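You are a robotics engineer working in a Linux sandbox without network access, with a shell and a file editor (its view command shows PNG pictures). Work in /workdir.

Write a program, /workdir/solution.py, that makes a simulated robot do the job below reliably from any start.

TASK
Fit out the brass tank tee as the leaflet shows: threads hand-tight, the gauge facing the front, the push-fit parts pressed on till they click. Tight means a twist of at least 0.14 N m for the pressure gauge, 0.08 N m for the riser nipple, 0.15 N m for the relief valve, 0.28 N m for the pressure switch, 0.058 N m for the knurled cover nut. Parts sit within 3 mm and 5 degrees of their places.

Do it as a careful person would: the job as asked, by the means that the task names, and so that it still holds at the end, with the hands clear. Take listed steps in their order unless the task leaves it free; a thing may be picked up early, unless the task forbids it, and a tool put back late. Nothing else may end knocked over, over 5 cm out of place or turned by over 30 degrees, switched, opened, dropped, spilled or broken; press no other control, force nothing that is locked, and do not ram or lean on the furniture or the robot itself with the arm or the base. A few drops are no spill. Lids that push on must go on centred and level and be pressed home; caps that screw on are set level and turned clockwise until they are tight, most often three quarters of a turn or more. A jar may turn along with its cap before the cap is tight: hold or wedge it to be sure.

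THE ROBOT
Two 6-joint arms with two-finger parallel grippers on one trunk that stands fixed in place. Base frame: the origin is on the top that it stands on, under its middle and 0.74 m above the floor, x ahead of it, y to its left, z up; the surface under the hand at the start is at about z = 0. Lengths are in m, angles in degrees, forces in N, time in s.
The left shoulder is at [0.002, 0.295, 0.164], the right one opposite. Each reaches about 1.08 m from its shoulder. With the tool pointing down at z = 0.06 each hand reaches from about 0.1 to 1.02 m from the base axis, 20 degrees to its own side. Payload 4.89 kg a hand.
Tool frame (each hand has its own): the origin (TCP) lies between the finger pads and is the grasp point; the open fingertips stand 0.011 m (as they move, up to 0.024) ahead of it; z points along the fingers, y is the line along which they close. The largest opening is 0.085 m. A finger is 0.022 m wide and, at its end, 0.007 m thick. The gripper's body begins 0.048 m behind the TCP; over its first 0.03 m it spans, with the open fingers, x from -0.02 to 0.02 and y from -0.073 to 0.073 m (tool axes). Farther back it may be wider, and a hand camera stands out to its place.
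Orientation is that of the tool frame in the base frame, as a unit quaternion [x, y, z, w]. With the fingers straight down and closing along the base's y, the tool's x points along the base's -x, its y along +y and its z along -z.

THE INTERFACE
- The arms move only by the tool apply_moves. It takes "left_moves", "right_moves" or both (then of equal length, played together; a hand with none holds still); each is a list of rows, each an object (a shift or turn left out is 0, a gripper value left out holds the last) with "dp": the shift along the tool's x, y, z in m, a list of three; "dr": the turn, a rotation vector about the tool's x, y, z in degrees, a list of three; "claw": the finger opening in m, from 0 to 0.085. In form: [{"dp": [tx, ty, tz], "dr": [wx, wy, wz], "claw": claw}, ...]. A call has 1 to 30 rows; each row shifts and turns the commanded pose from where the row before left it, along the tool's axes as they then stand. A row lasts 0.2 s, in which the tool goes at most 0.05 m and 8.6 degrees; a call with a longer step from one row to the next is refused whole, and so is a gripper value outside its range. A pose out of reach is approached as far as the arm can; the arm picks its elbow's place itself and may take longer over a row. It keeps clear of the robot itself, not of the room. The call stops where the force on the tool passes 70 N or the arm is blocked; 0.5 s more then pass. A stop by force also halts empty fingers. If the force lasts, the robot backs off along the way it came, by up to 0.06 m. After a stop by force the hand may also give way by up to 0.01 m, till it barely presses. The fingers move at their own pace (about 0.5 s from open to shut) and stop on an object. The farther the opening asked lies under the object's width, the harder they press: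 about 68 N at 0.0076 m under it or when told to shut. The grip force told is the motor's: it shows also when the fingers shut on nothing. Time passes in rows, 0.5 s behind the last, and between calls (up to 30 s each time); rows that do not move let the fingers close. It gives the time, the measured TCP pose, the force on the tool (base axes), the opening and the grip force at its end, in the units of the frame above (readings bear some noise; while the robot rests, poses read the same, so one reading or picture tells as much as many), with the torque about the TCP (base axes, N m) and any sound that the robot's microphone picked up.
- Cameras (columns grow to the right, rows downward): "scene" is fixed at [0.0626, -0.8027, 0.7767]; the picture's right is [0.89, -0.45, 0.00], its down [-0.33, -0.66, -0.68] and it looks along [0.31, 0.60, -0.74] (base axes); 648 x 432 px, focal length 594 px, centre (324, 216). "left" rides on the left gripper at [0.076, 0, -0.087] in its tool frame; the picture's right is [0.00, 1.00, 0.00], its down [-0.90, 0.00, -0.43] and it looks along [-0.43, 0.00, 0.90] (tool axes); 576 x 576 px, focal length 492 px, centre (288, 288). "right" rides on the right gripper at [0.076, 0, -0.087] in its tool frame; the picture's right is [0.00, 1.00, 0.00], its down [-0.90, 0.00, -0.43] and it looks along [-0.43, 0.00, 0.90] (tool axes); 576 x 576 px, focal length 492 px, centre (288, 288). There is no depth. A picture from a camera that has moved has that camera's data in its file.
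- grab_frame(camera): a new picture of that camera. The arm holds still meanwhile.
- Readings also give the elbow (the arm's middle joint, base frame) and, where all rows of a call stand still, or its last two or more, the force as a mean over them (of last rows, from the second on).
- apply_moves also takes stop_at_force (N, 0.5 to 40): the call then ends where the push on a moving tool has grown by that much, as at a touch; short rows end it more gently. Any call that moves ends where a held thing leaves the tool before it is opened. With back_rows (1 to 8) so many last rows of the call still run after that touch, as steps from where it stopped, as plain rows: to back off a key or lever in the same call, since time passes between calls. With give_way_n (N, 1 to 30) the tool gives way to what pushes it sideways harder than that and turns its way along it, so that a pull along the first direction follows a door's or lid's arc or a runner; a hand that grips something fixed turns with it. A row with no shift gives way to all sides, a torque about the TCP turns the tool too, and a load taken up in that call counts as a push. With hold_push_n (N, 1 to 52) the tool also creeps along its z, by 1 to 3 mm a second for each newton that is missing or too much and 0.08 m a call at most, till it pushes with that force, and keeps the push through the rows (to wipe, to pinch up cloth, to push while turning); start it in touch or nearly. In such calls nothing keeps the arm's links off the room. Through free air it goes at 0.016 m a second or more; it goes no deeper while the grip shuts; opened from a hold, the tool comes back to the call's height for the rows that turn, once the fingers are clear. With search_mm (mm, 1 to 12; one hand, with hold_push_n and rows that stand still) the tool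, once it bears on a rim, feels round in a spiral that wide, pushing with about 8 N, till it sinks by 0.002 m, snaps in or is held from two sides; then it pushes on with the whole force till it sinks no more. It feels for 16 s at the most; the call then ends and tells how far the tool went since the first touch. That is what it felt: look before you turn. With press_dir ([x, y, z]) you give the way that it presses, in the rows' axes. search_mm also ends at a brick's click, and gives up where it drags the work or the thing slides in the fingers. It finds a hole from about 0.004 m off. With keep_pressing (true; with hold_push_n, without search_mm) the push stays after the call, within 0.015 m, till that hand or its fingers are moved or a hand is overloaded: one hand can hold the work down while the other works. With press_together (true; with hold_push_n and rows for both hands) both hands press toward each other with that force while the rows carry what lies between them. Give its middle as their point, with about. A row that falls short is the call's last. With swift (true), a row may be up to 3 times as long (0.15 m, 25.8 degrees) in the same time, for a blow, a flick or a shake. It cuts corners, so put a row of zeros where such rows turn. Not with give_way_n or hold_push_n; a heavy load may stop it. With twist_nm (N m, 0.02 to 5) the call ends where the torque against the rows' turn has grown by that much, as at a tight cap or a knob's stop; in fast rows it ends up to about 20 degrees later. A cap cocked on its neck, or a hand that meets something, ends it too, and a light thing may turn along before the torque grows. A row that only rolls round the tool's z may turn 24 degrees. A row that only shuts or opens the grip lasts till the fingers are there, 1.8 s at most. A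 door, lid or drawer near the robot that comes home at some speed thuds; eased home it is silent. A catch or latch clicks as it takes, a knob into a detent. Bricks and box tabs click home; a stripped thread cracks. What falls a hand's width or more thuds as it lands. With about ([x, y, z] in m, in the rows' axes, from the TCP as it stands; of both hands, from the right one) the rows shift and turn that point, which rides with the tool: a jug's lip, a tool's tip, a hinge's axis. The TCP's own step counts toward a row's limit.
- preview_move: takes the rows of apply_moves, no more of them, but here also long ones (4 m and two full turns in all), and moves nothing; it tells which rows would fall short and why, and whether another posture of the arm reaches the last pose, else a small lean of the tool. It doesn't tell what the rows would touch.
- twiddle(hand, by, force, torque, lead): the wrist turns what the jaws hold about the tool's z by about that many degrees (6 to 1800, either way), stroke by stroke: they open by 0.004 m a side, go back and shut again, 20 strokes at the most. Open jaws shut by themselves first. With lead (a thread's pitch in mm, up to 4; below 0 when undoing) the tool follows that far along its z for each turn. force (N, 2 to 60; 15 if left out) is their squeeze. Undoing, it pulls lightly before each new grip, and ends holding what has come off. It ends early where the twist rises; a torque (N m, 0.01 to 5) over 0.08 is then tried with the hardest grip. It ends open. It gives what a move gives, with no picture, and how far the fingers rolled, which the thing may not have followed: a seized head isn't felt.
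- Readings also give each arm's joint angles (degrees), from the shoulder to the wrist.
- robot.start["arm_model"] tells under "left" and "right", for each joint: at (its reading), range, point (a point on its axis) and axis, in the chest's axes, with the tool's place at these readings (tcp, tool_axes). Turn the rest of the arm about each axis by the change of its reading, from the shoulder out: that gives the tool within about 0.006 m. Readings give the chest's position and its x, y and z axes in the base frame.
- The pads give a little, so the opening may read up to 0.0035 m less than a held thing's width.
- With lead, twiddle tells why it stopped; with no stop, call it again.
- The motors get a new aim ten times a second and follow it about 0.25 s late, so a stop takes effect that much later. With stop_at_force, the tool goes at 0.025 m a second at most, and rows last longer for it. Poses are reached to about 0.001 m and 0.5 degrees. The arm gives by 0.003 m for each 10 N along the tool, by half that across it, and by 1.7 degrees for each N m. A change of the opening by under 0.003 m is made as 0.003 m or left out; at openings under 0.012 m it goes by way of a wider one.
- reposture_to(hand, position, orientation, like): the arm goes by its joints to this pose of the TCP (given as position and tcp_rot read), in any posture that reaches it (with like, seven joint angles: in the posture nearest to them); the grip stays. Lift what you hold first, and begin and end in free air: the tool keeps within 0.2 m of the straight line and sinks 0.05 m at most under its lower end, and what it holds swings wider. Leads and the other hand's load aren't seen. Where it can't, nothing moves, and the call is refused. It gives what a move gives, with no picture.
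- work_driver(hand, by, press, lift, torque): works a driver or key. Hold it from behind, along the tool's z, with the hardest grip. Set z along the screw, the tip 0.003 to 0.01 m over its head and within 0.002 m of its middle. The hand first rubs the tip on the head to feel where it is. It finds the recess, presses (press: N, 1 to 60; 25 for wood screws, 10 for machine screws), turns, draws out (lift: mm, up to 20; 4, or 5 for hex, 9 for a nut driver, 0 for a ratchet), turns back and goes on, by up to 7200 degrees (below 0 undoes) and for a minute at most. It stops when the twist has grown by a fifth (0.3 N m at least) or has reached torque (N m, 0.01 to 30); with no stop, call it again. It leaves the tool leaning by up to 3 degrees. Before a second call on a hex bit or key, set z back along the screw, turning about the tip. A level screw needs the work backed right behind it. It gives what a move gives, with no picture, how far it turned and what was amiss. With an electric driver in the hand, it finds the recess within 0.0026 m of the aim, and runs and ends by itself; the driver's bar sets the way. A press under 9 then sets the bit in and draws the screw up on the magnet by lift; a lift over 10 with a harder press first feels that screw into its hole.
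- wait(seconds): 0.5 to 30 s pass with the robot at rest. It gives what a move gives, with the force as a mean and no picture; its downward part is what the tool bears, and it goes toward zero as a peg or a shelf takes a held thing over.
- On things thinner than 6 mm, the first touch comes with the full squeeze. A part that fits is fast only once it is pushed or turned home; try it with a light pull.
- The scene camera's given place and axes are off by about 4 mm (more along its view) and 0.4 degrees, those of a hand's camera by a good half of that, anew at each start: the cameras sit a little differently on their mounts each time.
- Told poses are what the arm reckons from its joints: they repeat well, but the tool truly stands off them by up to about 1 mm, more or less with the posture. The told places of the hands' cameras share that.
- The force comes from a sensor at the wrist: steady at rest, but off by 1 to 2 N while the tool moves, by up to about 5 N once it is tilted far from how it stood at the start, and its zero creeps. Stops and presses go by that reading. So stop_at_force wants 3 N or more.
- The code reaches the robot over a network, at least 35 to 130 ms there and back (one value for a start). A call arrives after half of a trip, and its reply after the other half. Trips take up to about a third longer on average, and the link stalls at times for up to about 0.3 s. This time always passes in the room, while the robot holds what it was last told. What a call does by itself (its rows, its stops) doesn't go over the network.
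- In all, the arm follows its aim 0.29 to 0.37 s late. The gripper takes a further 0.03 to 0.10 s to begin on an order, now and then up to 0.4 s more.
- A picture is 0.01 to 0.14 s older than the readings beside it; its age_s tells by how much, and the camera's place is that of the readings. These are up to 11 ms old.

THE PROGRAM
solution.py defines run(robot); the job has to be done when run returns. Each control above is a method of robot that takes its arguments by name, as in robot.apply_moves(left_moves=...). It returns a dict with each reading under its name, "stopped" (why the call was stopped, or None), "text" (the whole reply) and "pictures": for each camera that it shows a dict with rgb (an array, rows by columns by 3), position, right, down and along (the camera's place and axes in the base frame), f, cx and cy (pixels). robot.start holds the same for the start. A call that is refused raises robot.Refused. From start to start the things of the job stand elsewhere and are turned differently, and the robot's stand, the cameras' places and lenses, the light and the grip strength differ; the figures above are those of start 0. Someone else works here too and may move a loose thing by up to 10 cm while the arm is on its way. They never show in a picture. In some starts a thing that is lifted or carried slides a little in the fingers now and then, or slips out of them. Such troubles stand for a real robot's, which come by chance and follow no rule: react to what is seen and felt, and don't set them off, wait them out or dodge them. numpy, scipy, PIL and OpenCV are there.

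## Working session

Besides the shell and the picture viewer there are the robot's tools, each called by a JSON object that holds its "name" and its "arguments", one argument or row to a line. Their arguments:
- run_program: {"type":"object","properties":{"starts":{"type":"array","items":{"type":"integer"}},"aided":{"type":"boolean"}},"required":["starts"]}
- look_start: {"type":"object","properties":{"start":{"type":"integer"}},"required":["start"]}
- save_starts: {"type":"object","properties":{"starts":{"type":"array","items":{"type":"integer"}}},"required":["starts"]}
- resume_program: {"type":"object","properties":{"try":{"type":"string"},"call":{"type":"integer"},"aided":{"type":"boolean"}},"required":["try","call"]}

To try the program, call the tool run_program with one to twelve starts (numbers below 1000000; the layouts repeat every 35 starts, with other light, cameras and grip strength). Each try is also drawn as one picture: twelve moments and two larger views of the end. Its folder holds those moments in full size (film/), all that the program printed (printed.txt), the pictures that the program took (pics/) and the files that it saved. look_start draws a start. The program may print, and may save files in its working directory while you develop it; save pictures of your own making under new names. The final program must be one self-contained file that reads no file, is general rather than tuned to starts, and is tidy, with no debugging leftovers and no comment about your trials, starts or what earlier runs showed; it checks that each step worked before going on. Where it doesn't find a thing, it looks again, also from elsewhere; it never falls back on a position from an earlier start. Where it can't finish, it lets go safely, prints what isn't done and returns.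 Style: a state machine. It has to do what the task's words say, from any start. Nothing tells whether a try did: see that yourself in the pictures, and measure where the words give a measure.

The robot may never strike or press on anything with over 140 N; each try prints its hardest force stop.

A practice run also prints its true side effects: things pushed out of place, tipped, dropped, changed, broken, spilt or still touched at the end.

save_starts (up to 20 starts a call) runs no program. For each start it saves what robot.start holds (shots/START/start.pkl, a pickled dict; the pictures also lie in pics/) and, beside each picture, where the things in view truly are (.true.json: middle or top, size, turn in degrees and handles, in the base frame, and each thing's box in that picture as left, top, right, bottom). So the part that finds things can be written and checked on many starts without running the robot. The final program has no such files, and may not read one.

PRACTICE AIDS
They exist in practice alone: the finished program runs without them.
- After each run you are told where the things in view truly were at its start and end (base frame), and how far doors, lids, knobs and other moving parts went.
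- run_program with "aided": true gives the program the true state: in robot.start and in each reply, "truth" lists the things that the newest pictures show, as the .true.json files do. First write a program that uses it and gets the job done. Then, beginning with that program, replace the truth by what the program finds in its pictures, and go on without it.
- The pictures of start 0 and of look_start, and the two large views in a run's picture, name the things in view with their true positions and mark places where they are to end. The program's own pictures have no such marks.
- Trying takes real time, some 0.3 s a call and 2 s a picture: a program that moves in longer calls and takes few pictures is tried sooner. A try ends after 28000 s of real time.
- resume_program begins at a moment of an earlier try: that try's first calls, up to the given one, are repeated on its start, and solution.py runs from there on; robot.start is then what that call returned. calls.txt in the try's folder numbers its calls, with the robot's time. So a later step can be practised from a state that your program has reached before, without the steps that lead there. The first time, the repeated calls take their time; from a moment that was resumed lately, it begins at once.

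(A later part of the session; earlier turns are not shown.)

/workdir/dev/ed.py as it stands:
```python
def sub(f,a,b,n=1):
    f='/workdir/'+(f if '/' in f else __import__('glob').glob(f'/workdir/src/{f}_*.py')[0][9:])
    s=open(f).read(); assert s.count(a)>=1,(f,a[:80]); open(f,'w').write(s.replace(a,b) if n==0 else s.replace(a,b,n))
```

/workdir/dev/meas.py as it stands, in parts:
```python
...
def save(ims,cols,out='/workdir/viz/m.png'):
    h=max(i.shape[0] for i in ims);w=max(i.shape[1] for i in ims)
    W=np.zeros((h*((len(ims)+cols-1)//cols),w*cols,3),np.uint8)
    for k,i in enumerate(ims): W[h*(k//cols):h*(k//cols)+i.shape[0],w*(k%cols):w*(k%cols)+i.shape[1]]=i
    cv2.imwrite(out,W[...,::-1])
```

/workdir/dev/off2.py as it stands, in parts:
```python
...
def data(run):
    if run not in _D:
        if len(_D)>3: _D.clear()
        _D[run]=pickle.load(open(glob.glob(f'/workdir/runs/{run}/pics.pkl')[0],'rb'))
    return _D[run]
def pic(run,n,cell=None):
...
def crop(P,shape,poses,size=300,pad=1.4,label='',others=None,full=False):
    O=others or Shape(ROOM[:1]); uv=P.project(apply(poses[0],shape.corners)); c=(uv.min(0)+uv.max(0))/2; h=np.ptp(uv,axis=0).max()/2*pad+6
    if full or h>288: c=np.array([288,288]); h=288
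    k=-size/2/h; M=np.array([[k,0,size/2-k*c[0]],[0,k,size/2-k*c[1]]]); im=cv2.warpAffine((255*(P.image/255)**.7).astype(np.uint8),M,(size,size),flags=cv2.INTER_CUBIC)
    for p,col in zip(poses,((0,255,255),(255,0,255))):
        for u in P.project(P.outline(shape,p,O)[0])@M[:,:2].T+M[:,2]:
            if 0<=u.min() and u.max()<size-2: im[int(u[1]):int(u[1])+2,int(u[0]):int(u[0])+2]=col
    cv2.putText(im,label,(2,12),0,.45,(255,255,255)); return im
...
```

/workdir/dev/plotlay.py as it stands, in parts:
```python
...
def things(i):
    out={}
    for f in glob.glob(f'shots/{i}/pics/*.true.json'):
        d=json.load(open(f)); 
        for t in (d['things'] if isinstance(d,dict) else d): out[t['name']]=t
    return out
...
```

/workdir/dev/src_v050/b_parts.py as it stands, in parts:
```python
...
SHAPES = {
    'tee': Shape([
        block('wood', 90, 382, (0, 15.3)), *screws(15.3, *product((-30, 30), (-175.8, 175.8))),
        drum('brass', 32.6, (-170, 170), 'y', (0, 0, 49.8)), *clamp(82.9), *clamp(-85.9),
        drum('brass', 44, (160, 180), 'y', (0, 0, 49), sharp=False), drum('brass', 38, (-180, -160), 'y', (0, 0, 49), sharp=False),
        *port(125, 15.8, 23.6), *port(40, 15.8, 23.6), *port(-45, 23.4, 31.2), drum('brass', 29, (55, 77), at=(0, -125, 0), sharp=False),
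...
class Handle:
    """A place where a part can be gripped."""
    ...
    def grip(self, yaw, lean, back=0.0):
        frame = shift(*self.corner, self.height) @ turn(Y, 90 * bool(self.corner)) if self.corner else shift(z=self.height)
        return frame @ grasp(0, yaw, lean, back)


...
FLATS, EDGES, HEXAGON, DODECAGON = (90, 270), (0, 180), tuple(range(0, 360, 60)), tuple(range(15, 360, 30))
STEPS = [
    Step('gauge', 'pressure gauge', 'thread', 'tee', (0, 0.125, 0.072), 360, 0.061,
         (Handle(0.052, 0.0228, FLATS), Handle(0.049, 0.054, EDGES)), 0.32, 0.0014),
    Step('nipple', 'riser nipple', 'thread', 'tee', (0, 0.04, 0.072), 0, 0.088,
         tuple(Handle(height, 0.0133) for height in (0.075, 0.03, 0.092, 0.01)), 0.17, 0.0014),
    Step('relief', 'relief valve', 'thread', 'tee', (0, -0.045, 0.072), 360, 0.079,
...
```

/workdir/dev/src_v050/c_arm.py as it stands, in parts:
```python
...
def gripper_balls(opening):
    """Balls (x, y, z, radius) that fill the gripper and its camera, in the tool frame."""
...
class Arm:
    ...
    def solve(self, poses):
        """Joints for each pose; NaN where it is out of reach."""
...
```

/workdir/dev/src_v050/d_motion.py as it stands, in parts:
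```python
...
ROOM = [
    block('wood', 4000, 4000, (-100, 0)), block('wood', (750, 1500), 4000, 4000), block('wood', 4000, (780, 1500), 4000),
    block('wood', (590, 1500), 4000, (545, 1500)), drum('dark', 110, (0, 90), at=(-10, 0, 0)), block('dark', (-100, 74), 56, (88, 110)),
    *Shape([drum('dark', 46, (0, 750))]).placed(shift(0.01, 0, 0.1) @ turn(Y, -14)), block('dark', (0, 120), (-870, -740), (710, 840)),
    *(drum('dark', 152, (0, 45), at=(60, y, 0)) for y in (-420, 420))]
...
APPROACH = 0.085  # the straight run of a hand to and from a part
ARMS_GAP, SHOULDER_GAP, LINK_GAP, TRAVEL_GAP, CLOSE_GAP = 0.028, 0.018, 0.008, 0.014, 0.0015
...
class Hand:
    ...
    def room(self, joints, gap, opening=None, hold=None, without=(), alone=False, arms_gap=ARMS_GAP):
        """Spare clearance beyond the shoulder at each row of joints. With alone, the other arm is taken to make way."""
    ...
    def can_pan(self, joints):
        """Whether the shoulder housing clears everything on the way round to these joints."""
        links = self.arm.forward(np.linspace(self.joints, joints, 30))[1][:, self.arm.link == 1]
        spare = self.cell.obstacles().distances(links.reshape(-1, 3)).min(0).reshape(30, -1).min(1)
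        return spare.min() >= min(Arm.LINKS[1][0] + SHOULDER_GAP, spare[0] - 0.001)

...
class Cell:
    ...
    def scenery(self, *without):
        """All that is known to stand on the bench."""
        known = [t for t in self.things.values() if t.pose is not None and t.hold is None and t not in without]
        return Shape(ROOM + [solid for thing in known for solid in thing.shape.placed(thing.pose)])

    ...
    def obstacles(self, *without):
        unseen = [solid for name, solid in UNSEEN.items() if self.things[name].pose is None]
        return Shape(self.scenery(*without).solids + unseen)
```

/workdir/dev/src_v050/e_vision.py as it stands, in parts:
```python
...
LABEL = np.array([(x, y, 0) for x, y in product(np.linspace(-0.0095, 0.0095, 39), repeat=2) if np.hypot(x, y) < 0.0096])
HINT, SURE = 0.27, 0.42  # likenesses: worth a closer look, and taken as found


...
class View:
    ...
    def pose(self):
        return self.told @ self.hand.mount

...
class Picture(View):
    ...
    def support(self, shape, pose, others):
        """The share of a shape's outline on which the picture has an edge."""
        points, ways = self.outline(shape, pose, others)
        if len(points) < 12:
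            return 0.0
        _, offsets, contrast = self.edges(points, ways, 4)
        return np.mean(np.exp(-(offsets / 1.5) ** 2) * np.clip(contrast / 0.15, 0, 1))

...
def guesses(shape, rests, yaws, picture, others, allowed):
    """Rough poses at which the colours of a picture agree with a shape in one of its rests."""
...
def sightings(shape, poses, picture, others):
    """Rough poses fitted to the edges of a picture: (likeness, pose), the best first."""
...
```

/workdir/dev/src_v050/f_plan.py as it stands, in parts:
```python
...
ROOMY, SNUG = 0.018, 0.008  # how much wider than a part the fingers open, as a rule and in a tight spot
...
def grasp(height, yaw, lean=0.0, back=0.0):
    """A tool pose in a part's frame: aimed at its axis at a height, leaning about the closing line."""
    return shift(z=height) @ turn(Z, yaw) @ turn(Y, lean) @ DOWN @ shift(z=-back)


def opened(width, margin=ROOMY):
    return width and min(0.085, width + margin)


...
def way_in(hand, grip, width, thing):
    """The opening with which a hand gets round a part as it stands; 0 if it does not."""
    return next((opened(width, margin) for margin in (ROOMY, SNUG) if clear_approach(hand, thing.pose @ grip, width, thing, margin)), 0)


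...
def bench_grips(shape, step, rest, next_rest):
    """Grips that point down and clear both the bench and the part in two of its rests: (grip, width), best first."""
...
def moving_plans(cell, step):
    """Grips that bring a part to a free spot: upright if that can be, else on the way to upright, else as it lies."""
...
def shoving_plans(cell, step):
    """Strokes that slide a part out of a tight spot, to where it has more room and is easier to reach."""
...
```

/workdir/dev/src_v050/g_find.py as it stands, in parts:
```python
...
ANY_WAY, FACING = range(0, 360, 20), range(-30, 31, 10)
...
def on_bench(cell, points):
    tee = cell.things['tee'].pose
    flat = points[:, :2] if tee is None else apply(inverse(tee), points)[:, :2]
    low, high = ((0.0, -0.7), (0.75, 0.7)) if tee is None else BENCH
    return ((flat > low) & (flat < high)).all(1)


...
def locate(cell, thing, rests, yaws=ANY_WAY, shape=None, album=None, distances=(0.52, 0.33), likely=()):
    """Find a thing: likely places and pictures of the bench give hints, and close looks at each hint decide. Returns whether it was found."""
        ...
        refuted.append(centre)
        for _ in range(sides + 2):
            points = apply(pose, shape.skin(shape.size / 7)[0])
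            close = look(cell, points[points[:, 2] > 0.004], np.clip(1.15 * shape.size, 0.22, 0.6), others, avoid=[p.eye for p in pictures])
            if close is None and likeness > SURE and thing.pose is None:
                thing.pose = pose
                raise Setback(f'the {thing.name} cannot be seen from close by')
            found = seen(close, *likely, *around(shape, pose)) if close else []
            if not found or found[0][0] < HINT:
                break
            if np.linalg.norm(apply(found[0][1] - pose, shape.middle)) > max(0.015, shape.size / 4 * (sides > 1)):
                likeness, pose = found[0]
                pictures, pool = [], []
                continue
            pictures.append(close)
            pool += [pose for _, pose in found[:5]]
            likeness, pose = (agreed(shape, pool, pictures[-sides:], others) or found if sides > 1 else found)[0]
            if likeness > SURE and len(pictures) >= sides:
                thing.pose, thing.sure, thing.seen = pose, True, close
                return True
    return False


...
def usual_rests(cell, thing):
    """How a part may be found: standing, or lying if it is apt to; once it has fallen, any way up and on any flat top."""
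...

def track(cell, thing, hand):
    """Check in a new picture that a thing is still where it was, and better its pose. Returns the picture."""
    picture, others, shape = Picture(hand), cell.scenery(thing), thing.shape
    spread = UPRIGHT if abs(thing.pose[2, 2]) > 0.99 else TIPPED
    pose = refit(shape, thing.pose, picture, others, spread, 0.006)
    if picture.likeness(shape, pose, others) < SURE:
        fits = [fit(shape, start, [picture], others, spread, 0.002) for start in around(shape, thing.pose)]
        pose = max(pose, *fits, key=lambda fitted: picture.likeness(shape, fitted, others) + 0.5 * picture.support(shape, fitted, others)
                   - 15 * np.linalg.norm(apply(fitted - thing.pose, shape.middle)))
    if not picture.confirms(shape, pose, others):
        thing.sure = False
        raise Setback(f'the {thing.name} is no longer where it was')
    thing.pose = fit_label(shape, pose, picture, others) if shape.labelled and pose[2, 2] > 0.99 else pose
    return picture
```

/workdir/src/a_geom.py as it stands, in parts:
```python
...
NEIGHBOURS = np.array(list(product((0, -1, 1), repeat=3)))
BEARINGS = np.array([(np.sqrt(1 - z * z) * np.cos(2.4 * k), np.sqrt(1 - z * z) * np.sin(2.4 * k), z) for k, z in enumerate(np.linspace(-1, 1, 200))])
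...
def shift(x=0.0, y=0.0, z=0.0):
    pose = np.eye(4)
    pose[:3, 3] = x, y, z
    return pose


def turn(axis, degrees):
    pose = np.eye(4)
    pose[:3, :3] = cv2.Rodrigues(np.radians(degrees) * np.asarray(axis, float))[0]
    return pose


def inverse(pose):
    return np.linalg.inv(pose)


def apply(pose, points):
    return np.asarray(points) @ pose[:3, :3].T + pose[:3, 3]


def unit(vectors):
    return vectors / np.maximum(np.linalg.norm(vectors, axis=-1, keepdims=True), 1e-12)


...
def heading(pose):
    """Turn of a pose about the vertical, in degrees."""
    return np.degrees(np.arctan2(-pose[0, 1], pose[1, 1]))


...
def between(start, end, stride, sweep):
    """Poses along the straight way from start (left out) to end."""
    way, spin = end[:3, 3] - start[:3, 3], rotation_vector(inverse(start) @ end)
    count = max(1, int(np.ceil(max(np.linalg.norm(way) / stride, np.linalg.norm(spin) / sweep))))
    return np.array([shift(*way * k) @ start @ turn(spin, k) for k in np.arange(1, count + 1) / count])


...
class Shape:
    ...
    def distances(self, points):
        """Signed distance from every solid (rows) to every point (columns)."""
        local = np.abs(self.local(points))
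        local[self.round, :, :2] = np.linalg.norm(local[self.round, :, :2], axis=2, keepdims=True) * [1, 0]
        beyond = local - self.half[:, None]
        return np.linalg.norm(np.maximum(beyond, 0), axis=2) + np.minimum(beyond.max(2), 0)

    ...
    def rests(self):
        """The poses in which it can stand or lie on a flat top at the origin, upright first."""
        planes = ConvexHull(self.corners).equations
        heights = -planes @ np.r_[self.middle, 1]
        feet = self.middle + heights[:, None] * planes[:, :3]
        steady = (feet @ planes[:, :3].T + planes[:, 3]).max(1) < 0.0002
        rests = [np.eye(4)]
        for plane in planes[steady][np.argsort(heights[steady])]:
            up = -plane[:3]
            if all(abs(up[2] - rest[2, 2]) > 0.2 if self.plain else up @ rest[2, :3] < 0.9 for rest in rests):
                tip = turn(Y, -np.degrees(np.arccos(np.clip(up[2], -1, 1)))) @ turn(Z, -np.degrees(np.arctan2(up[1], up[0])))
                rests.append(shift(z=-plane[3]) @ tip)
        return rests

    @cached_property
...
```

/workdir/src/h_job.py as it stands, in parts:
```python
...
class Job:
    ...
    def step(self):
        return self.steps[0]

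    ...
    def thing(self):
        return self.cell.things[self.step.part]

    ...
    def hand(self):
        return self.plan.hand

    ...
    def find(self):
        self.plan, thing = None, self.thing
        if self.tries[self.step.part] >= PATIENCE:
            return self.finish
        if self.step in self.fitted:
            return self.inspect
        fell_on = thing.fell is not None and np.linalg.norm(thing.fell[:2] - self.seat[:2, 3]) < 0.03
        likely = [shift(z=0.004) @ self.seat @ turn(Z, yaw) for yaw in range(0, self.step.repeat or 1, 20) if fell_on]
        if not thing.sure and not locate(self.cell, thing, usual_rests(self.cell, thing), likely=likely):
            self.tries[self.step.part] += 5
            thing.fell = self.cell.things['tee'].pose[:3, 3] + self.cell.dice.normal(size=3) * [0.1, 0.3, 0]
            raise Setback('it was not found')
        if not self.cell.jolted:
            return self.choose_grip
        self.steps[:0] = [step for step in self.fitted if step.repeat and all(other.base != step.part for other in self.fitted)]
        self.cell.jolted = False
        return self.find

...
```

```bash
cd /workdir/dev; cat > f4.py <<'E'
from off2 import *
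run,name=sys.argv[1:3]; step=int(sys.argv[3]); S=SHAPES[name]
def rest_for(up):
    tip=turn(Y,-np.degrees(np.arccos(np.clip(up[2],-1,1))))@turn(Z,-np.degrees(np.arctan2(up[1],up[0])))
    return shift(z=-apply(tip,S.corners)[:,2].min())@tip
R=[rest_for(u) for u in (BEARINGS[::step] if step else unit(NEIGHBOURS[1:]))]
for n in map(int,sys.argv[4:]):
    cell,P=pic(run,n); t=cell.things[name]; O=cell.scenery(t); k=P.meta['known'][name]; t0=time.time()
    g=guesses(S,R,ANY_WAY,P,O,lambda p:on_bench(cell,p)); t1=time.time(); s=sightings(S,g,P,O)
    print(n,len(g),f'{t1-t0:.0f}s',[f'{l:.2f} s{P.support(S,p,O):.2f} {np.linalg.norm(apply(p,[0,0,.0437])-k["centre"])*1000:.0f}mm {p[2,:3].round(2)}' for l,p in s[:2]],flush=True)
E
(python3 f4.py 049_start439 switch 4 74 75 76 77 78 80 99 > /tmp/a.txt & python3 f4.py 049_start439 switch 0 74 75 76 77 78 80 99 > /tmp/b.txt; wait); cat /tmp/a.txt; echo; cat /tmp/b.txt; python3 -c "
from off2 import *
for k in ('switch','gauge','relief','cover','valve'): print(k,[r[2].round(2).tolist() for r in SHAPES[k].rests])"
```

```text
74 14 1s ['0.33 s0.37 1mm [-0.29 -0.95 -0.12]', '0.29 s0.38 5mm [-0.71 -0.69 -0.09]']
75 14 4s ['0.31 s0.33 478mm [ 0.55  0.12 -0.82]', '0.27 s0.30 41mm [ 0.35  0.38 -0.86]']
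76 14 2s ['0.18 s0.27 32mm [-0.39 -0.28 -0.88]', '0.17 s0.25 25mm [-0.31 -0.08 -0.95]']
77 14 2s ['0.39 s0.45 11mm [-0.95 -0.3  -0.11]', '0.35 s0.40 22mm [ 0.96 -0.07 -0.27]']
78 12 1s ['0.33 s0.42 14mm [-0.92 -0.33 -0.2 ]', '0.29 s0.40 7mm [ 0.91  0.41 -0.11]']
80 10 1s ['0.39 s0.49 18mm [ 0.97  0.13 -0.21]', '0.35 s0.47 14mm [-0.92 -0.35 -0.19]']
99 14 1s ['0.48 s0.61 4mm [-0.75 -0.66 -0.05]', '0.38 s0.49 24mm [ 0.97  0.22 -0.13]']

74 14 1s ['0.46 s0.50 7mm [-0.21 -0.98 -0.05]', '0.45 s0.50 7mm [ 0.21  0.98 -0.05]']
75 14 2s ['0.31 s0.34 56mm [ 0. -0. -1.]', '0.20 s0.23 488mm [-0.79  0.59  0.15]']
76 14 1s ['0.18 s0.40 21mm [-0.1   1.    0.02]', '0.18 s0.26 37mm [-0. -0. -1.]']
77 12 1s ['0.34 s0.38 22mm [-1.    0.03 -0.03]', '0.19 s0.28 20mm [-0.55  0.58 -0.61]']
78 8 1s ['0.39 s0.45 9mm [ 0.15  0.98 -0.11]', '0.35 s0.41 7mm [-0.22 -0.97 -0.08]']
80 12 1s ['0.40 s0.46 20mm [-1.   -0.03 -0.  ]', '0.39 s0.47 20mm [ 1.    0.04 -0.  ]']
99 14 1s ['0.51 s0.66 27mm [-1.   -0.04 -0.04]', '0.49 s0.66 27mm [ 1.    0.07 -0.05]']
switch [[0.0, 0.0, 1.0, 0.0], [0.94, 0.0, -0.35, 0.04], [-0.94, 0.0, -0.35, 0.04], [-0.7, 0.0, 0.71, 0.01], [0.7, 0.0, 0.71, 0.01], [0.0, -0.48, 0.88, 0.01], [0.0, 0.48, 0.88, 0.01], [0.0, 0.8, -0.6, 0.05], [0.0, -0.8, -0.6, 0.05], [-0.0, 0.0, -1.0, 0.09]]
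gauge [[0.0, 0.0, 1.0, 0.0], [1.0, 0.0, 0.0, 0.02], [-1.0, -0.0, 0.0, 0.01], [-0.04, -0.9, 0.43, 0.01], [-0.04, 0.9, 0.43, 0.01], [-0.55, 0.72, 0.43, 0.01], [-0.55, -0.72, 0.43, 0.01], [-0.04, -0.92, -0.38, 0.05], [-0.04, 0.92, -0.38, 0.05], [-0.04, 0.61, -0.79, 0.07], [-0.04, -0.61, -0.79, 0.07], [-0.04, -0.13, -0.99, 0.08], [-0.45, 0.71, -0.54, 0.05], [-0.45, -0.71, -0.54, 0.05], [-0.45, 0.34, -0.82, 0.07], [-0.45, -0.34, -0.82, 0.07]]
relief [[0.0, 0.0, 1.0, 0.0], [0.13, 0.99, -0.03, 0.01], [0.13, -0.99, -0.03, 0.01], [-0.38, 0.92, -0.03, 0.01], [-0.38, -0.92, -0.03, 0.01], [-0.79, -0.61, -0.03, 0.01], [-0.79, 0.61, -0.03, 0.01], [-0.99, 0.13, -0.03, 0.01], [1.0, 0.0, 0.0, 0.02], [0.86, -0.41, -0.32, 0.04], [0.86, 0.41, -0.32, 0.04], [-0.0, 0.0, -1.0, 0.08]]
cover [[0.0, 0.0, 1.0, 0.0], [-1.0, -0.0, 0.0, 0.03], [1.0, 0.0, 0.0, 0.03], [0.0, 0.0, -1.0, 0.05], [0.0, 1.0, 0.0, 0.04], [0.0, -1.0, 0.0, 0.04]]
valve [[0.0, 0.0, 1.0, 0.0], [-0.17, -0.98, 0.0, 0.02], [-0.17, 0.98, 0.0, 0.02], [-0.61, 0.79, 0.0, 0.02], [-0.61, -0.79, 0.0, 0.02], [-0.92, 0.38, 0.0, 0.02], [-0.92, -0.38, 0.0, 0.02], [0.89, 0.0, -0.45, 0.05], [0.89, 0.0, 0.45, 0.01], [1.0, 0.0, 0.0, 0.03], [0.65, -0.5, -0.58, 0.06], [0.65, 0.5, -0.58, 0.06], [0.65, -0.5, 0.58, 0.01], [0.65, 0.5, 0.58, 0.01], [0.0, 0.0, -1.0, 0.08]]
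```

```bash
cd /workdir/dev; cat > p52.py <<'E'
from ed import sub
sub('a','''        for plane in planes[steady][np.argsort(heights[steady])]:
            up = -plane[:3]
            if all(abs(up[2] - rest[2, 2]) > 0.2 if self.plain else up @ rest[2, :3] < 0.9 for rest in rests):
                tip = turn(Y, -np.degrees(np.arccos(np.clip(up[2], -1, 1)))) @ turn(Z, -np.degrees(np.arctan2(up[1], up[0])))
                rests.append(shift(z=-plane[3]) @ tip)
        return rests
''','''        for up in -planes[steady][np.argsort(heights[steady]), :3]:
            if all(abs(up[2] - rest[2, 2]) > 0.2 if self.plain else up @ rest[2, :3] < 0.9 for rest in rests):
                rests.append(self.resting(up))
        return rests

    def resting(self, up):
        """The pose in which it touches a flat top at the origin, with one of its directions pointing up."""
        slant, bearing = np.degrees([np.arccos(np.clip(up[2], -1, 1)), np.arctan2(up[1], up[0])])
        return shift(z=-(self.corners @ up).min()) @ turn(Y, -slant) @ turn(Z, -bearing)
''')
sub('e','''HINT, SURE = 0.27, 0.42  # likenesses: worth a closer look, and taken as found
''','''HINT, AGREED, SURE = 0.27, 0.34, 0.42  # likenesses: worth a closer look; found from three sides; found from one
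CLEAR = 0.54  # so much of an outline on edges is believed whatever its colours
''')
sub('g','''            if not found or found[0][0] < HINT:
                break
            if np.linalg.norm(apply(found[0][1] - pose, shape.middle)) > max(0.015, shape.size / 4 * (sides > 1)):
''','''            leeway = max(0.015, shape.size / 4 * (sides > 1))
            here = [sighting for sighting in found if np.linalg.norm(apply(sighting[1] - pose, shape.middle)) < leeway]
            if sides > 1 and here and close.support(shape, here[0][1], others) > CLEAR:
                found = here
            elif not found or found[0][0] < HINT:
                break
            elif not here or here[0] is not found[0]:
''')
sub('g','''            if likeness > SURE and len(pictures) >= sides:''','''            if likeness > (SURE if sides == 1 else AGREED) and len(pictures) >= sides:''')
sub('g','''def track(cell''','''def propped_rests(cell, thing):
    """How a fallen part may be found where it leans on something."""
    return [thing.shape.resting(up) for up in unit(NEIGHBOURS[1:] + cell.dice.normal(0, 0.1, (26, 3)))]


def track(cell''')
sub('h','''        if not thing.sure and not locate(self.cell, thing, usual_rests(self.cell, thing), likely=likely):
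''','''        searches = [usual_rests] if thing.fell is None else [usual_rests, propped_rests]
        if not thing.sure and not any(locate(self.cell, thing, rests(self.cell, thing), likely=likely) for rests in searches):
''')
E
python3 p52.py; python3 -c "
from off2 import *
for k in ('switch','nut'): print(k,[r[2].round(3).tolist() for r in SHAPES[k].rests])"; (python3 fuzz.py 14 68 86 23 41 59 > /tmp/a.txt & python3 fuzz.py 113 26 17 83 109 > /tmp/b.txt; wait); cat /tmp/a.txt /tmp/b.txt | cut -c1-230
```

```text
switch [[0.0, 0.0, 1.0, 0.0], [0.936, 0.0, -0.352, 0.035], [-0.936, 0.0, -0.352, 0.035], [-0.705, 0.0, 0.709, 0.008], [0.705, 0.0, 0.709, 0.008], [0.0, -0.475, 0.88, 0.006], [0.0, 0.475, 0.88, 0.006], [0.0, 0.803, -0.596, 0.054], [0.0, -0.803, -0.596, 0.054], [-0.0, 0.0, -1.0, 0.087]]
nut [[0.0, 0.0, 1.0, 0.0], [-0.609, -0.793, 0.0, 0.008], [0.0, 0.0, -1.0, 0.016], [-0.301, -0.727, -0.617, 0.014]]
14 FAIL nut [ 0.06 -0.12  0.01] up[-0.6 -0.8  0. ] cpu16 n10 /choose_grip: no grip reaches it
68 FAIL nut [ 0.06 -0.13  0.01] up[-0.3 -0.7 -0.6] cpu112 n9 [r shove [0.  0.1]] [l shove [0.   -0.05]] [r shove [0.   0.05]] [r shove [0.   -0.05]] [l shove [0.   0.05]]
86 FAIL nut [0.05 0.04 0.01] up[0. 0. 1.] cpu43 n10 /choose_grip: no grip reaches it
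23 FAIL nut [-0.05 -0.    0.01] up[0. 0. 1.] cpu42 n10 /choose_grip: no grip reaches it
41 FAIL nut [0.06 0.02 0.01] up[-0.6 -0.8  0. ] cpu19 n10 /choose_grip: no grip reaches it
59 FAIL nut [-0.06  0.06  0.01] up[-0.6 -0.8  0. ] cpu21 n10 /choose_grip: no grip reaches it
113 FAIL nut [-0.06 -0.24  0.01] up[-0.6 -0.8  0. ] cpu11 n10 /choose_grip: no grip reaches it
26 FAIL cap [-0.09  0.2   0.02] up[-0.8 -0.3 -0.6] cpu18 n9 [l move 4] [l shove [0.1  -0.03]]
17 FAIL cap [ 0.06 -0.05  0.02] up[0. 0. 1.] cpu46 n11 [r shove [0.   0.05]] /choose_grip: no grip reaches it
83 FAIL relief [0.06 0.18 0.02] up[-0.8 -0.6 -0. ] cpu5 n10 /choose_grip: no grip reaches it
109 FAIL nipple [0.13 0.18 0.01] up[-0.4  0.9  0. ] cpu7 n10 /choose_grip: no grip reaches it
```

```bash
cd /workdir/dev; cp -r ../src src_v052; cat > p53.py <<'E'
from ed import sub
sub('b','''    def grip(self, yaw, lean, back=0.0):
        frame = shift(*self.corner, self.height) @ turn(Y, 90 * bool(self.corner)) if self.corner else shift(z=self.height)
        return frame @ grasp(0, yaw, lean, back)
''','''    def grip(self, yaw, lean, back=0.0, aside=0.0):
        frame = shift(*self.corner, self.height) @ turn(Y, 90) if self.corner else shift(z=self.height)
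        return frame @ grasp(0, yaw, lean, back) @ shift(x=aside)
''')
sub('b',"(Handle(0.008, 0.0153),), 0.12","(Handle(0.008, 0.0153), Handle(0.008, 0.016, FLATS, (0, 0))), 0.12")
sub('b',"(Handle(0.016, 0.034),))","(Handle(0.016, 0.034), Handle(0.0154, 0.0308, FLATS, (0, 0))))")
sub('b',"Handle(0.063, 0.028, FLATS)), 0.33","Handle(0.063, 0.028, FLATS), Handle(0.0378, 0.0755, FLATS, (0, 0))), 0.33")
sub('f',"(shut[apart] > 0).all() and","(bool(handle.corner) or (shut[apart] > 0).all()) and")
sub('f',"        for yaw, lean in product(level if handle.jaws in ((), DODECAGON) else handle.jaws, range(-180, 180, 10)):",
"        for yaw, lean, aside in product(level if handle.jaws in ((), DODECAGON) else handle.jaws, range(-180, 180, 10), asides):")
sub('f',"    for rank, handle in enumerate(step.handles):\n","    asides = (0, -0.006, 0.006) if shape.size < 0.06 else (0,)  # a small part can be taken with the edge of the pads\n    for rank, handle in enumerate(step.handles):\n")
sub('f',"grip = handle.grip(yaw, lean, back)","grip = handle.grip(yaw, lean, back, aside)")
sub('f',"+ 0.3 * rank + 20 * back,","+ 0.3 * rank + 20 * back + 200 * abs(aside),")
E
python3 p53.py; (python3 fuzz.py 14 68 86 23 41 59 > /tmp/a.txt & python3 fuzz.py 113 26 17 83 109 > /tmp/b.txt; wait); cat /tmp/a.txt /tmp/b.txt | cut -c1-230
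```

```text
14 FAIL nut [ 0.06 -0.12  0.01] up[-0.6 -0.8  0. ] cpu22 n10 /choose_grip: no grip reaches it
68 FAIL nut [ 0.06 -0.13  0.01] up[-0.3 -0.7 -0.6] cpu127 n9 [r shove [0.  0.1]] [l shove [0.   -0.05]] [r shove [0.   0.05]] [r shove [0.   -0.05]] [l shove [0.   0.05]]
86 ok nut [0.05 0.04 0.01] up[0. 0. 1.] cpu15 n1 [l move 20]
23 ok nut [-0.05 -0.    0.01] up[0. 0. 1.] cpu13 n1 [r move 10]
41 FAIL nut [0.06 0.02 0.01] up[-0.6 -0.8  0. ] cpu23 n10 /choose_grip: no grip reaches it
59 FAIL nut [-0.06  0.06  0.01] up[-0.6 -0.8  0. ] cpu26 n10 /choose_grip: no grip reaches it
113 FAIL nut [-0.06 -0.24  0.01] up[-0.6 -0.8  0. ] cpu16 n10 /choose_grip: no grip reaches it
26 ok cap [-0.09  0.2   0.02] up[-0.8 -0.3 -0.6] cpu5 n3 [l move 4] [l move 44] [l move 30]
17 FAIL cap [ 0.06 -0.05  0.02] up[0. 0. 1.] cpu109 n11 [r shove [0.   0.05]] /choose_grip: no grip reaches it
83 FAIL relief [0.06 0.18 0.02] up[-0.8 -0.6 -0. ] cpu8 n10 /choose_grip: no grip reaches it
109 FAIL nipple [0.13 0.18 0.01] up[-0.4  0.9  0. ] cpu7 n10 /choose_grip: no grip reaches it
```

```bash
cd /workdir; sed -n '422,$p' runs/049_start445/log.txt | grep -v "^    see\|agreed\|^recover\|^choose_grip\|^find\|located" | cut -c1-190 | head -40; cd dev; python3 off2.py 330 4 049_start445 229::f 234::f 238::f 251::f
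```

```text
DROP relief [419.  104.3 206.9] y-59.8 up[ 0.  0. -1.]
SETBACK carry the relief slipped out of the fingers w0.0 true [0.51, 0.142, 0.014] y-104 t90 z0.0
inspect gauge None t=2537 real=3489 
    heading 229 s0.72 [316.7  75.3  72. ] y-0.1 up[-0. -0.  1.] true [0.317, 0.075, 0.11] y0 t0 z0.072
shove relief right t=2552 real=3545 
shove relief left t=2656 real=3723 
shove relief left t=2739 real=3898 
shove relief left t=2826 real=4044 
shove relief left t=2915 real=4185 
shove relief left t=3007 real=4333 
shove relief left t=3292 real=4743 
SETBACK choose_grip no grip reaches it None true [0.53, 0.161, 0.014] y81 t90 z0.0
shove relief left t=3486 real=5072 
shove relief left t=3570 real=5210 
shove relief left t=3658 real=5354 
SETBACK choose_grip no grip reaches it None true [0.53, 0.161, 0.014] y81 t90 z0.0
shove relief left t=3798 real=5588 
SETBACK choose_grip no grip reaches it None true [0.53, 0.161, 0.014] y81 t90 z0.0
shove relief left t=3940 real=5826 
shove relief left t=4025 real=5958 
shove relief left t=4112 real=6096 
shove relief left t=4200 real=6242 
shove relief left t=4290 real=6384 
shove relief left t=4383 real=6529 
SETBACK choose_grip no grip reaches it None true [0.53, 0.161, 0.014] y81 t90 z0.0
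shove relief left t=4604 real=6884 
shove relief left t=4690 real=7025 
finish relief None t=4744 real=7058 
END {'cover': 'true [0.462, -0.506, 0.026] y97 t0 z0.0', 'gauge': 'true [0.317, 0.075, 0.11] y0 t0 z0.072', 'relief': 'true [0.53, 0.161, 0.014] y81 t90 z0.0', 'nipple': 'true [0.316, -0.01,
```

View /workdir/viz/m.png

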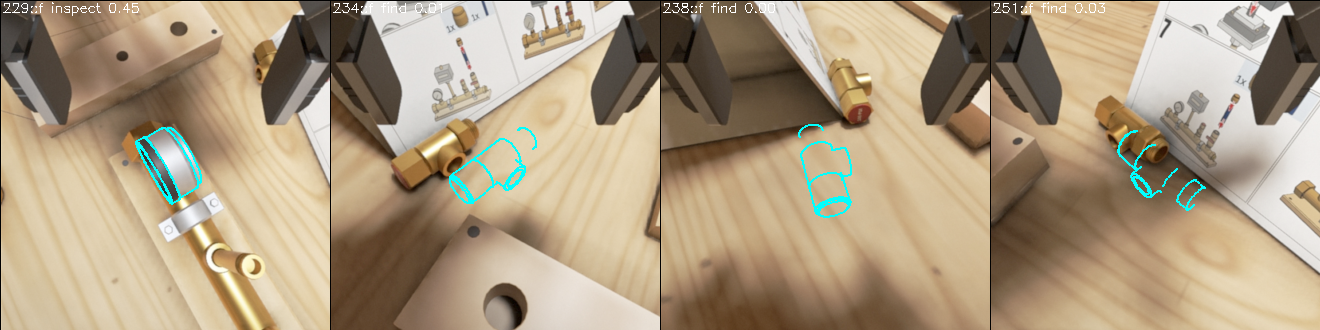

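```bash
cd /workdir/dev; cat > t2.py <<'E'
from off2 import *
run='049_start445'; cell,P=pic(run,235); t=cell.things['relief']; S=t.shape; O=cell.scenery(t)
print(t.pose.round(3))
cell,P=pic(run,237); t=cell.things['relief']
r=sightings(S,guesses(S,S.rests,ANY_WAY,P,O,lambda p:on_bench(cell,p)),P,O); t.pose=r[0][1]; print(r[0][0],t.pose.round(3), 'leaflet',cell.things['leaflet'].pose[:2,3],heading(cell.things['leaflet'].pose))
print('space',cell.obstacles(t).distances(t.skin)[1:].min())
t0=time.time()
for plan in islice(shoving_plans(cell,STEPS[2]),6):
    a,b=t.pose@plan.grip,plan.goal@plan.grip; B=gripper_balls(0)
    d=[(S.distances(apply(inverse(t.pose)@p,B[:,:3])).min(0)-B[:,3]).min()*1000 for p in [a,*between(a,b,.01,1)]]
    print(plan.hand.name,a[:3,3],(b-a)[:2,3],'z',a[:3,2].round(2),'x',a[:3,0].round(2),np.round(d))
print(time.time()-t0, [ (p.hand.name,p.width) for p in islice(moving_plans(cell,STEPS[2]),3)])
E
python3 t2.py
```

```text
[[ 0.961 -0.002  0.275  0.475]
 [-0.275  0.004  0.961  0.112]
 [-0.003 -1.     0.003  0.014]
 [ 0.     0.     0.     1.   ]]
0.49062577492784526 [[-0.066 -0.959  0.274  0.523]
 [ 0.012  0.274  0.962  0.125]
 [-0.998  0.067 -0.007  0.014]
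 [ 0.     0.     0.     1.   ]] leaflet [ 0.5671 -0.0414] -13.004441053091512
space -0.0003606595029038702
left [0.6565 0.2093 0.029 ] [-0.0483 -0.0129] z [ 0.5  -0.5  -0.71] x [-0.5   0.5  -0.71] [55. 47. 39. 32. 27. 22.]
left [0.3844 0.018  0.029 ] [0.0707 0.0707] z [-0.35 -0.61 -0.71] x [ 0.35  0.61 -0.71] [40. 33. 27. 23. 18. 12.  6.  3.  2.  1. -3.]
left [ 0.4291 -0.0031  0.029 ] [0.025  0.0433] z [-0.   -0.71 -0.71] x [ 0.    0.71 -0.71] [60. 55. 51. 48. 46. 44. 42.]
right [ 0.4291 -0.0031  0.029 ] [0.025  0.0433] z [-0.   -0.71 -0.71] x [ 0.    0.71 -0.71] [60. 55. 51. 48. 46. 44. 42.]
left [0.3844 0.018  0.029 ] [0.0354 0.0354] z [-0.35 -0.61 -0.71] x [ 0.35  0.61 -0.71] [40. 34. 29. 25. 21. 17. 12.]
left [ 0.4254 -0.0177  0.029 ] [0.025  0.0433] z [-0.18 -0.68 -0.71] x [ 0.18  0.68 -0.71] [35. 30. 25. 20. 16. 13. 11.]
46.137431144714355 []
```

```bash
cd /workdir/dev; cat > t3.py <<'E'
from off2 import *
run='049_start445'; cell,P=pic(run,238); t=cell.things['relief']; S=t.shape; t.pose=t.pose.copy(); t.pose[:3,3]=.5234,.125,.0138
O=cell.obstacles(t); names=['room']*len(ROOM)+[x.name for x in cell.things.values() if x.pose is not None and x is not t for s in x.shape.solids]
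print(apply(inverse(cell.things['leaflet'].pose),apply(t.pose,[[0,0,0],[0,0,.063],[0,0,.0755]])))
for grip,w in bench_grips(S,STEPS[2],t.pose,t.pose):
    p=t.pose@grip; B=gripper_balls(opened(w,SNUG)); D=O.distances(apply(p,B[:,:3]))-B[:,3]; i,j=np.unravel_index(D[1:].argmin(),D[1:].shape)
    print(w,'z',p[:3,2].round(2),'x',p[:3,0].round(1),f'{D[1:].min()*1000:.0f}',names[i+1],B[j].round(3),[(round(h.room(h.arm.solve(p),CLOSE_GAP,opened(w,SNUG),None,[t],alone=True)[0]*1000),way_in(h,grip,w,t)) for h in cell.hands])
E
python3 t3.py | cut -c1-170 | head -60
```

```text
[[-0.08    0.1523  0.0138]
 [-0.077   0.2152  0.0137]
 [-0.0764  0.2277  0.0137]]
0.028 z [-0. -0. -1.] x [-0.3 -1.   0. ] -14 leaflet [ 0.    -0.043 -0.07   0.02 ] [(-16, 0), (-36, 0)]
0.028 z [-0. -0. -1.] x [ 0.3  1.  -0. ] -14 leaflet [ 0.     0.043 -0.07   0.02 ] [(-16, 0), (-36, 0)]
0.0755 z [-0. -0. -1.] x [-1.   0.3  0. ] -6 leaflet [-0.005 -0.049 -0.021  0.008] [(-8, 0), (-40, 0)]
0.0755 z [-0. -0. -1.] x [ 1.  -0.3 -0. ] -38 leaflet [ 0.082  0.    -0.103  0.028] [(-1000, 0), (-40, 0)]
0.0755 z [ 0.17 -0.05 -0.99] x [-0.9  0.3 -0.2] -7 leaflet [-0.005 -0.049 -0.009  0.008] [(-9, 0), (-13, 0)]
0.0755 z [ 0.17 -0.05 -0.99] x [ 0.9 -0.3  0.2] -25 leaflet [ 0.082  0.    -0.103  0.028] [(-1000, 0), (-26, 0)]
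0.0755 z [-0.17  0.05 -0.98] x [-0.9  0.3  0.2] -16 leaflet [ 0.     0.    -0.1    0.042] [(-18, 0), (-32, 0)]
0.0755 z [-0.17  0.05 -0.98] x [ 0.9 -0.3 -0.2] -43 leaflet [ 0.082  0.    -0.103  0.028] [(-1000, 0), (-44, 0)]
0.028 z [-0.05 -0.17 -0.98] x [-0.3 -0.9  0.2] -1 leaflet [ 0.    -0.043 -0.07   0.02 ] [(-2, 0), (-29, 0)]
0.028 z [-0.05 -0.17 -0.98] x [ 0.3  0.9 -0.2] -1 leaflet [ 0.     0.043 -0.07   0.02 ] [(-2, 0), (-29, 0)]
0.0755 z [ 0.33 -0.09 -0.94] x [-0.9  0.3 -0.3] -6 leaflet [-0.005 -0.049 -0.009  0.008] [(-7, 0), (-7, 0)]
0.0755 z [ 0.33 -0.09 -0.94] x [ 0.9 -0.3  0.3] -8 leaflet [ 0.082  0.    -0.103  0.028] [(-1000, 0), (-10, 0)]
0.0755 z [-0.33  0.09 -0.94] x [-0.9  0.3  0.3] -34 leaflet [ 0.     0.    -0.1    0.042] [(-36, 0), (-59, 0)]
0.0755 z [-0.33  0.09 -0.94] x [ 0.9 -0.3 -0.3] -43 leaflet [ 0.082  0.    -0.103  0.028] [(-1000, 0), (-59, 0)]
0.028 z [-0.09 -0.33 -0.94] x [-0.3 -0.9  0.3] 8 leaflet [0.007 0.022 0.019 0.004] [(6, 0), (-20, 0)]
0.028 z [-0.09 -0.33 -0.94] x [ 0.3  0.9 -0.3] 8 leaflet [-0.007 -0.022  0.019  0.004] [(6, 0), (-20, 0)]
0.0248 z [ 0.48 -0.14 -0.87] x [-0.3 -1.   0. ] -7 leaflet [ 0.005 -0.023  0.002  0.008] [(-8, 0), (-8, 0)]
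0.0248 z [ 0.48 -0.14 -0.87] x [ 0.3  1.  -0. ] -7 leaflet [-0.005  0.023  0.002  0.008] [(-8, 0), (-8, 0)]
0.0248 z [-0.48  0.13 -0.87] x [-0.3 -1.   0. ] -31 leaflet [ 0.082  0.    -0.103  0.028] [(-40, 0), (-57, 0)]
0.0248 z [-0.48  0.13 -0.87] x [ 0.3  1.  -0. ] -31 leaflet [ 0.     0.    -0.1    0.042] [(-40, 0), (-57, 0)]
0.028 z [-0.14 -0.48 -0.87] x [-0.2 -0.8  0.5] 8 leaflet [0.007 0.022 0.019 0.004] [(5, 0), (-13, 0)]
0.028 z [-0.14 -0.48 -0.87] x [ 0.2  0.8 -0.5] 8 leaflet [-0.007 -0.022  0.019  0.004] [(5, 0), (-13, 0)]
0.0755 z [ 0.48 -0.14 -0.87] x [-0.8  0.2 -0.5] -2 leaflet [-0.005 -0.049 -0.009  0.008] [(-4, 0), (-4, 0)]
0.0755 z [ 0.48 -0.14 -0.87] x [ 0.8 -0.2  0.5] -2 leaflet [ 0.005  0.049 -0.009  0.008] [(-1000, 0), (-4, 0)]
0.0755 z [-0.48  0.13 -0.87] x [-0.8  0.2  0.5] -37 leaflet [ 0.     0.    -0.1    0.042] [(-42, 0), (-61, 0)]
0.0755 z [-0.48  0.13 -0.87] x [ 0.8 -0.2 -0.5] -44 leaflet [ 0.082  0.    -0.103  0.028] [(-1000, 0), (-61, 0)]
0.028 z [-0.18 -0.62 -0.76] x [-0.2 -0.7  0.6] 8 leaflet [0.007 0.022 0.019 0.004] [(2, 0), (-1000, 0)]
0.028 z [-0.18 -0.62 -0.76] x [ 0.2  0.7 -0.6] 8 leaflet [-0.007 -0.022  0.019  0.004] [(2, 0), (-1000, 0)]
0.0755 z [ 0.62 -0.18 -0.77] x [-0.7  0.2 -0.6] -16 left rack [ 0.082  0.    -0.103  0.028] [(-18, 0), (-18, 0)]
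0.0755 z [ 0.62 -0.18 -0.77] x [ 0.7 -0.2  0.6] -4 leaflet [ 0.007  0.046 -0.     0.004] [(-1000, 0), (-13, 0)]
0.0755 z [-0.62  0.17 -0.76] x [-0.7  0.2  0.6] -53 leaflet [ 0.     0.    -0.1    0.042] [(-55, 0), (-63, 0)]
0.0755 z [-0.62  0.17 -0.76] x [ 0.7 -0.2 -0.6] -53 leaflet [ 0.     0.    -0.1    0.042] [(-1000, 0), (-63, 0)]
0.028 z [-0.21 -0.74 -0.64] x [-0.2 -0.6  0.8] 8 leaflet [-0.007  0.022  0.019  0.004] [(1, 0), (-1000, 0)]
0.028 z [-0.21 -0.74 -0.64] x [ 0.2  0.6 -0.8] 9 leaflet [-0.007 -0.022  0.019  0.004] [(1, 0), (-1000, 0)]
0.0755 z [ 0.74 -0.21 -0.64] x [ 0.6 -0.2  0.8] -3 leaflet [ 0.007  0.046 -0.     0.004] [(-1000, 0), (-34, 0)]
0.0755 z [-0.74  0.21 -0.64] x [-0.6  0.2  0.8] -57 leaflet [ 0.     0.    -0.135  0.042] [(-65, 0), (-91, 0)]
0.0755 z [ 0.74 -0.21 -0.64] x [-0.6  0.2 -0.8] -24 left rack [ 0.082  0.    -0.103  0.028] [(-34, 0), (-30, 0)]
0.0755 z [-0.74  0.21 -0.64] x [ 0.6 -0.2 -0.8] -57 leaflet [ 0.     0.    -0.135  0.042] [(-1000, 0), (-100, 0)]
0.028 z [-0.24 -0.83 -0.5 ] x [-0.1 -0.5  0.9] 7 leaflet [-0.007  0.022  0.019  0.004] [(1, 0), (-1000, 0)]
0.0755 z [ 0.83 -0.24 -0.5 ] x [ 0.5 -0.1  0.9] -6 left rack [ 0.     0.    -0.1    0.042] [(-1000, 0), (-42, 0)]
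0.0755 z [-0.83  0.23 -0.5 ] x [-0.5  0.1  0.9] -58 leaflet [ 0.     0.    -0.135  0.042] [(-105, 0), (-127, 0)]
```

```bash
cd /workdir/dev; cat >> t3.py <<'E'
print('----')
h=cell.hands[0]
for grip,w in bench_grips(S,STEPS[2],t.pose,t.pose):
    pose=t.pose@grip
    if not h.room(h.arm.solve(pose),CLOSE_GAP,opened(w,SNUG),None,[t],alone=True)[0]>0: continue
    poses=np.array([pose, pose @ shift(z=-0.03), shift(z=0.05) @ pose, pose @ shift(z=-APPROACH), shift(z=APPROACH) @ pose]); J=h.arm.solve(poses)
    print(J[0].round(),(h.room(J,CLOSE_GAP,opened(w,SNUG),None,[t],alone=True)*1000).round(),h.can_pan(J[0]))
print(h.joints)
E
python3 t3.py | sed -n '/----/,$p'
```

```text
----
[ -2.  20. 118. 133. -19. -75.] [ 6.  8. -5. 22.  9.] True
[ -2.  20. 118. 133. -19. 105.] [ 6.  8. -5. 22.  9.] True
[  3.  22. 118. 129. -28. -69.] [ 5. 13. -5. 34.  9.] True
[  3.  22. 118. 129. -28. 111.] [ 5. 13. -5. 34.  9.] True
[  7.  24. 117. 124. -37. -62.] [ 2. 17. -5. 46.  8.] True
[  7.  24. 117. 124. -37. 118.] [ 2. 17. -5. 46.  8.] True
[ 10.  28. 116. 116. -44. -53.] [ 1. 20. -5. 55.  7.] True
[ 10.  27. 116. 115. -44. 127.] [ 1. 20. -5. 55.  9.] True
[ 13.  31. 113. 105. -50. -43.] [ 1. 16. -5. 43.  6.] True
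[  1.7  19.  101.  114.7  -8.3 122. ]
```

```bash
cd /workdir/dev; python3 - <<'E'
from off2 import *
run='049_start445'; last=None
for n,p in enumerate(data(run)['pics']):
    k=p['known'].get('leaflet'); r=p['known'].get('relief'); s=(k and (k['centre'],k['yaw']), r and r['centre'])
    if s!=last and (n<30 or n>215): print(n,p['state'],s)
    last=s
cell,P=pic(run,228); t=cell.things['leaflet']; print(t.pose[:2,3],heading(t.pose))
ims=[]
for n in (226,227,228,231,232,233):
    cell,P=pic(run,n); ims.append(crop(P,cell.things['leaflet'].shape,[cell.things['leaflet'].pose],400,label=str(n),full=True))
save(ims,3)
E
```

```text
0 None (None, None)
2 ('look_around', 'gauge') (([0.575, -0.041, 0.133], -103.0), [0.423, 0.24, 0.067])
225 ('find', 'relief') (([0.578, -0.042, 0.133], -104.0), [0.51, 0.142, 0.014])
230 ('find', 'relief') (([0.585, -0.044, 0.133], -106.0), [0.53, 0.161, 0.014])
[ 0.5671 -0.0414] -13.004441053091512
```

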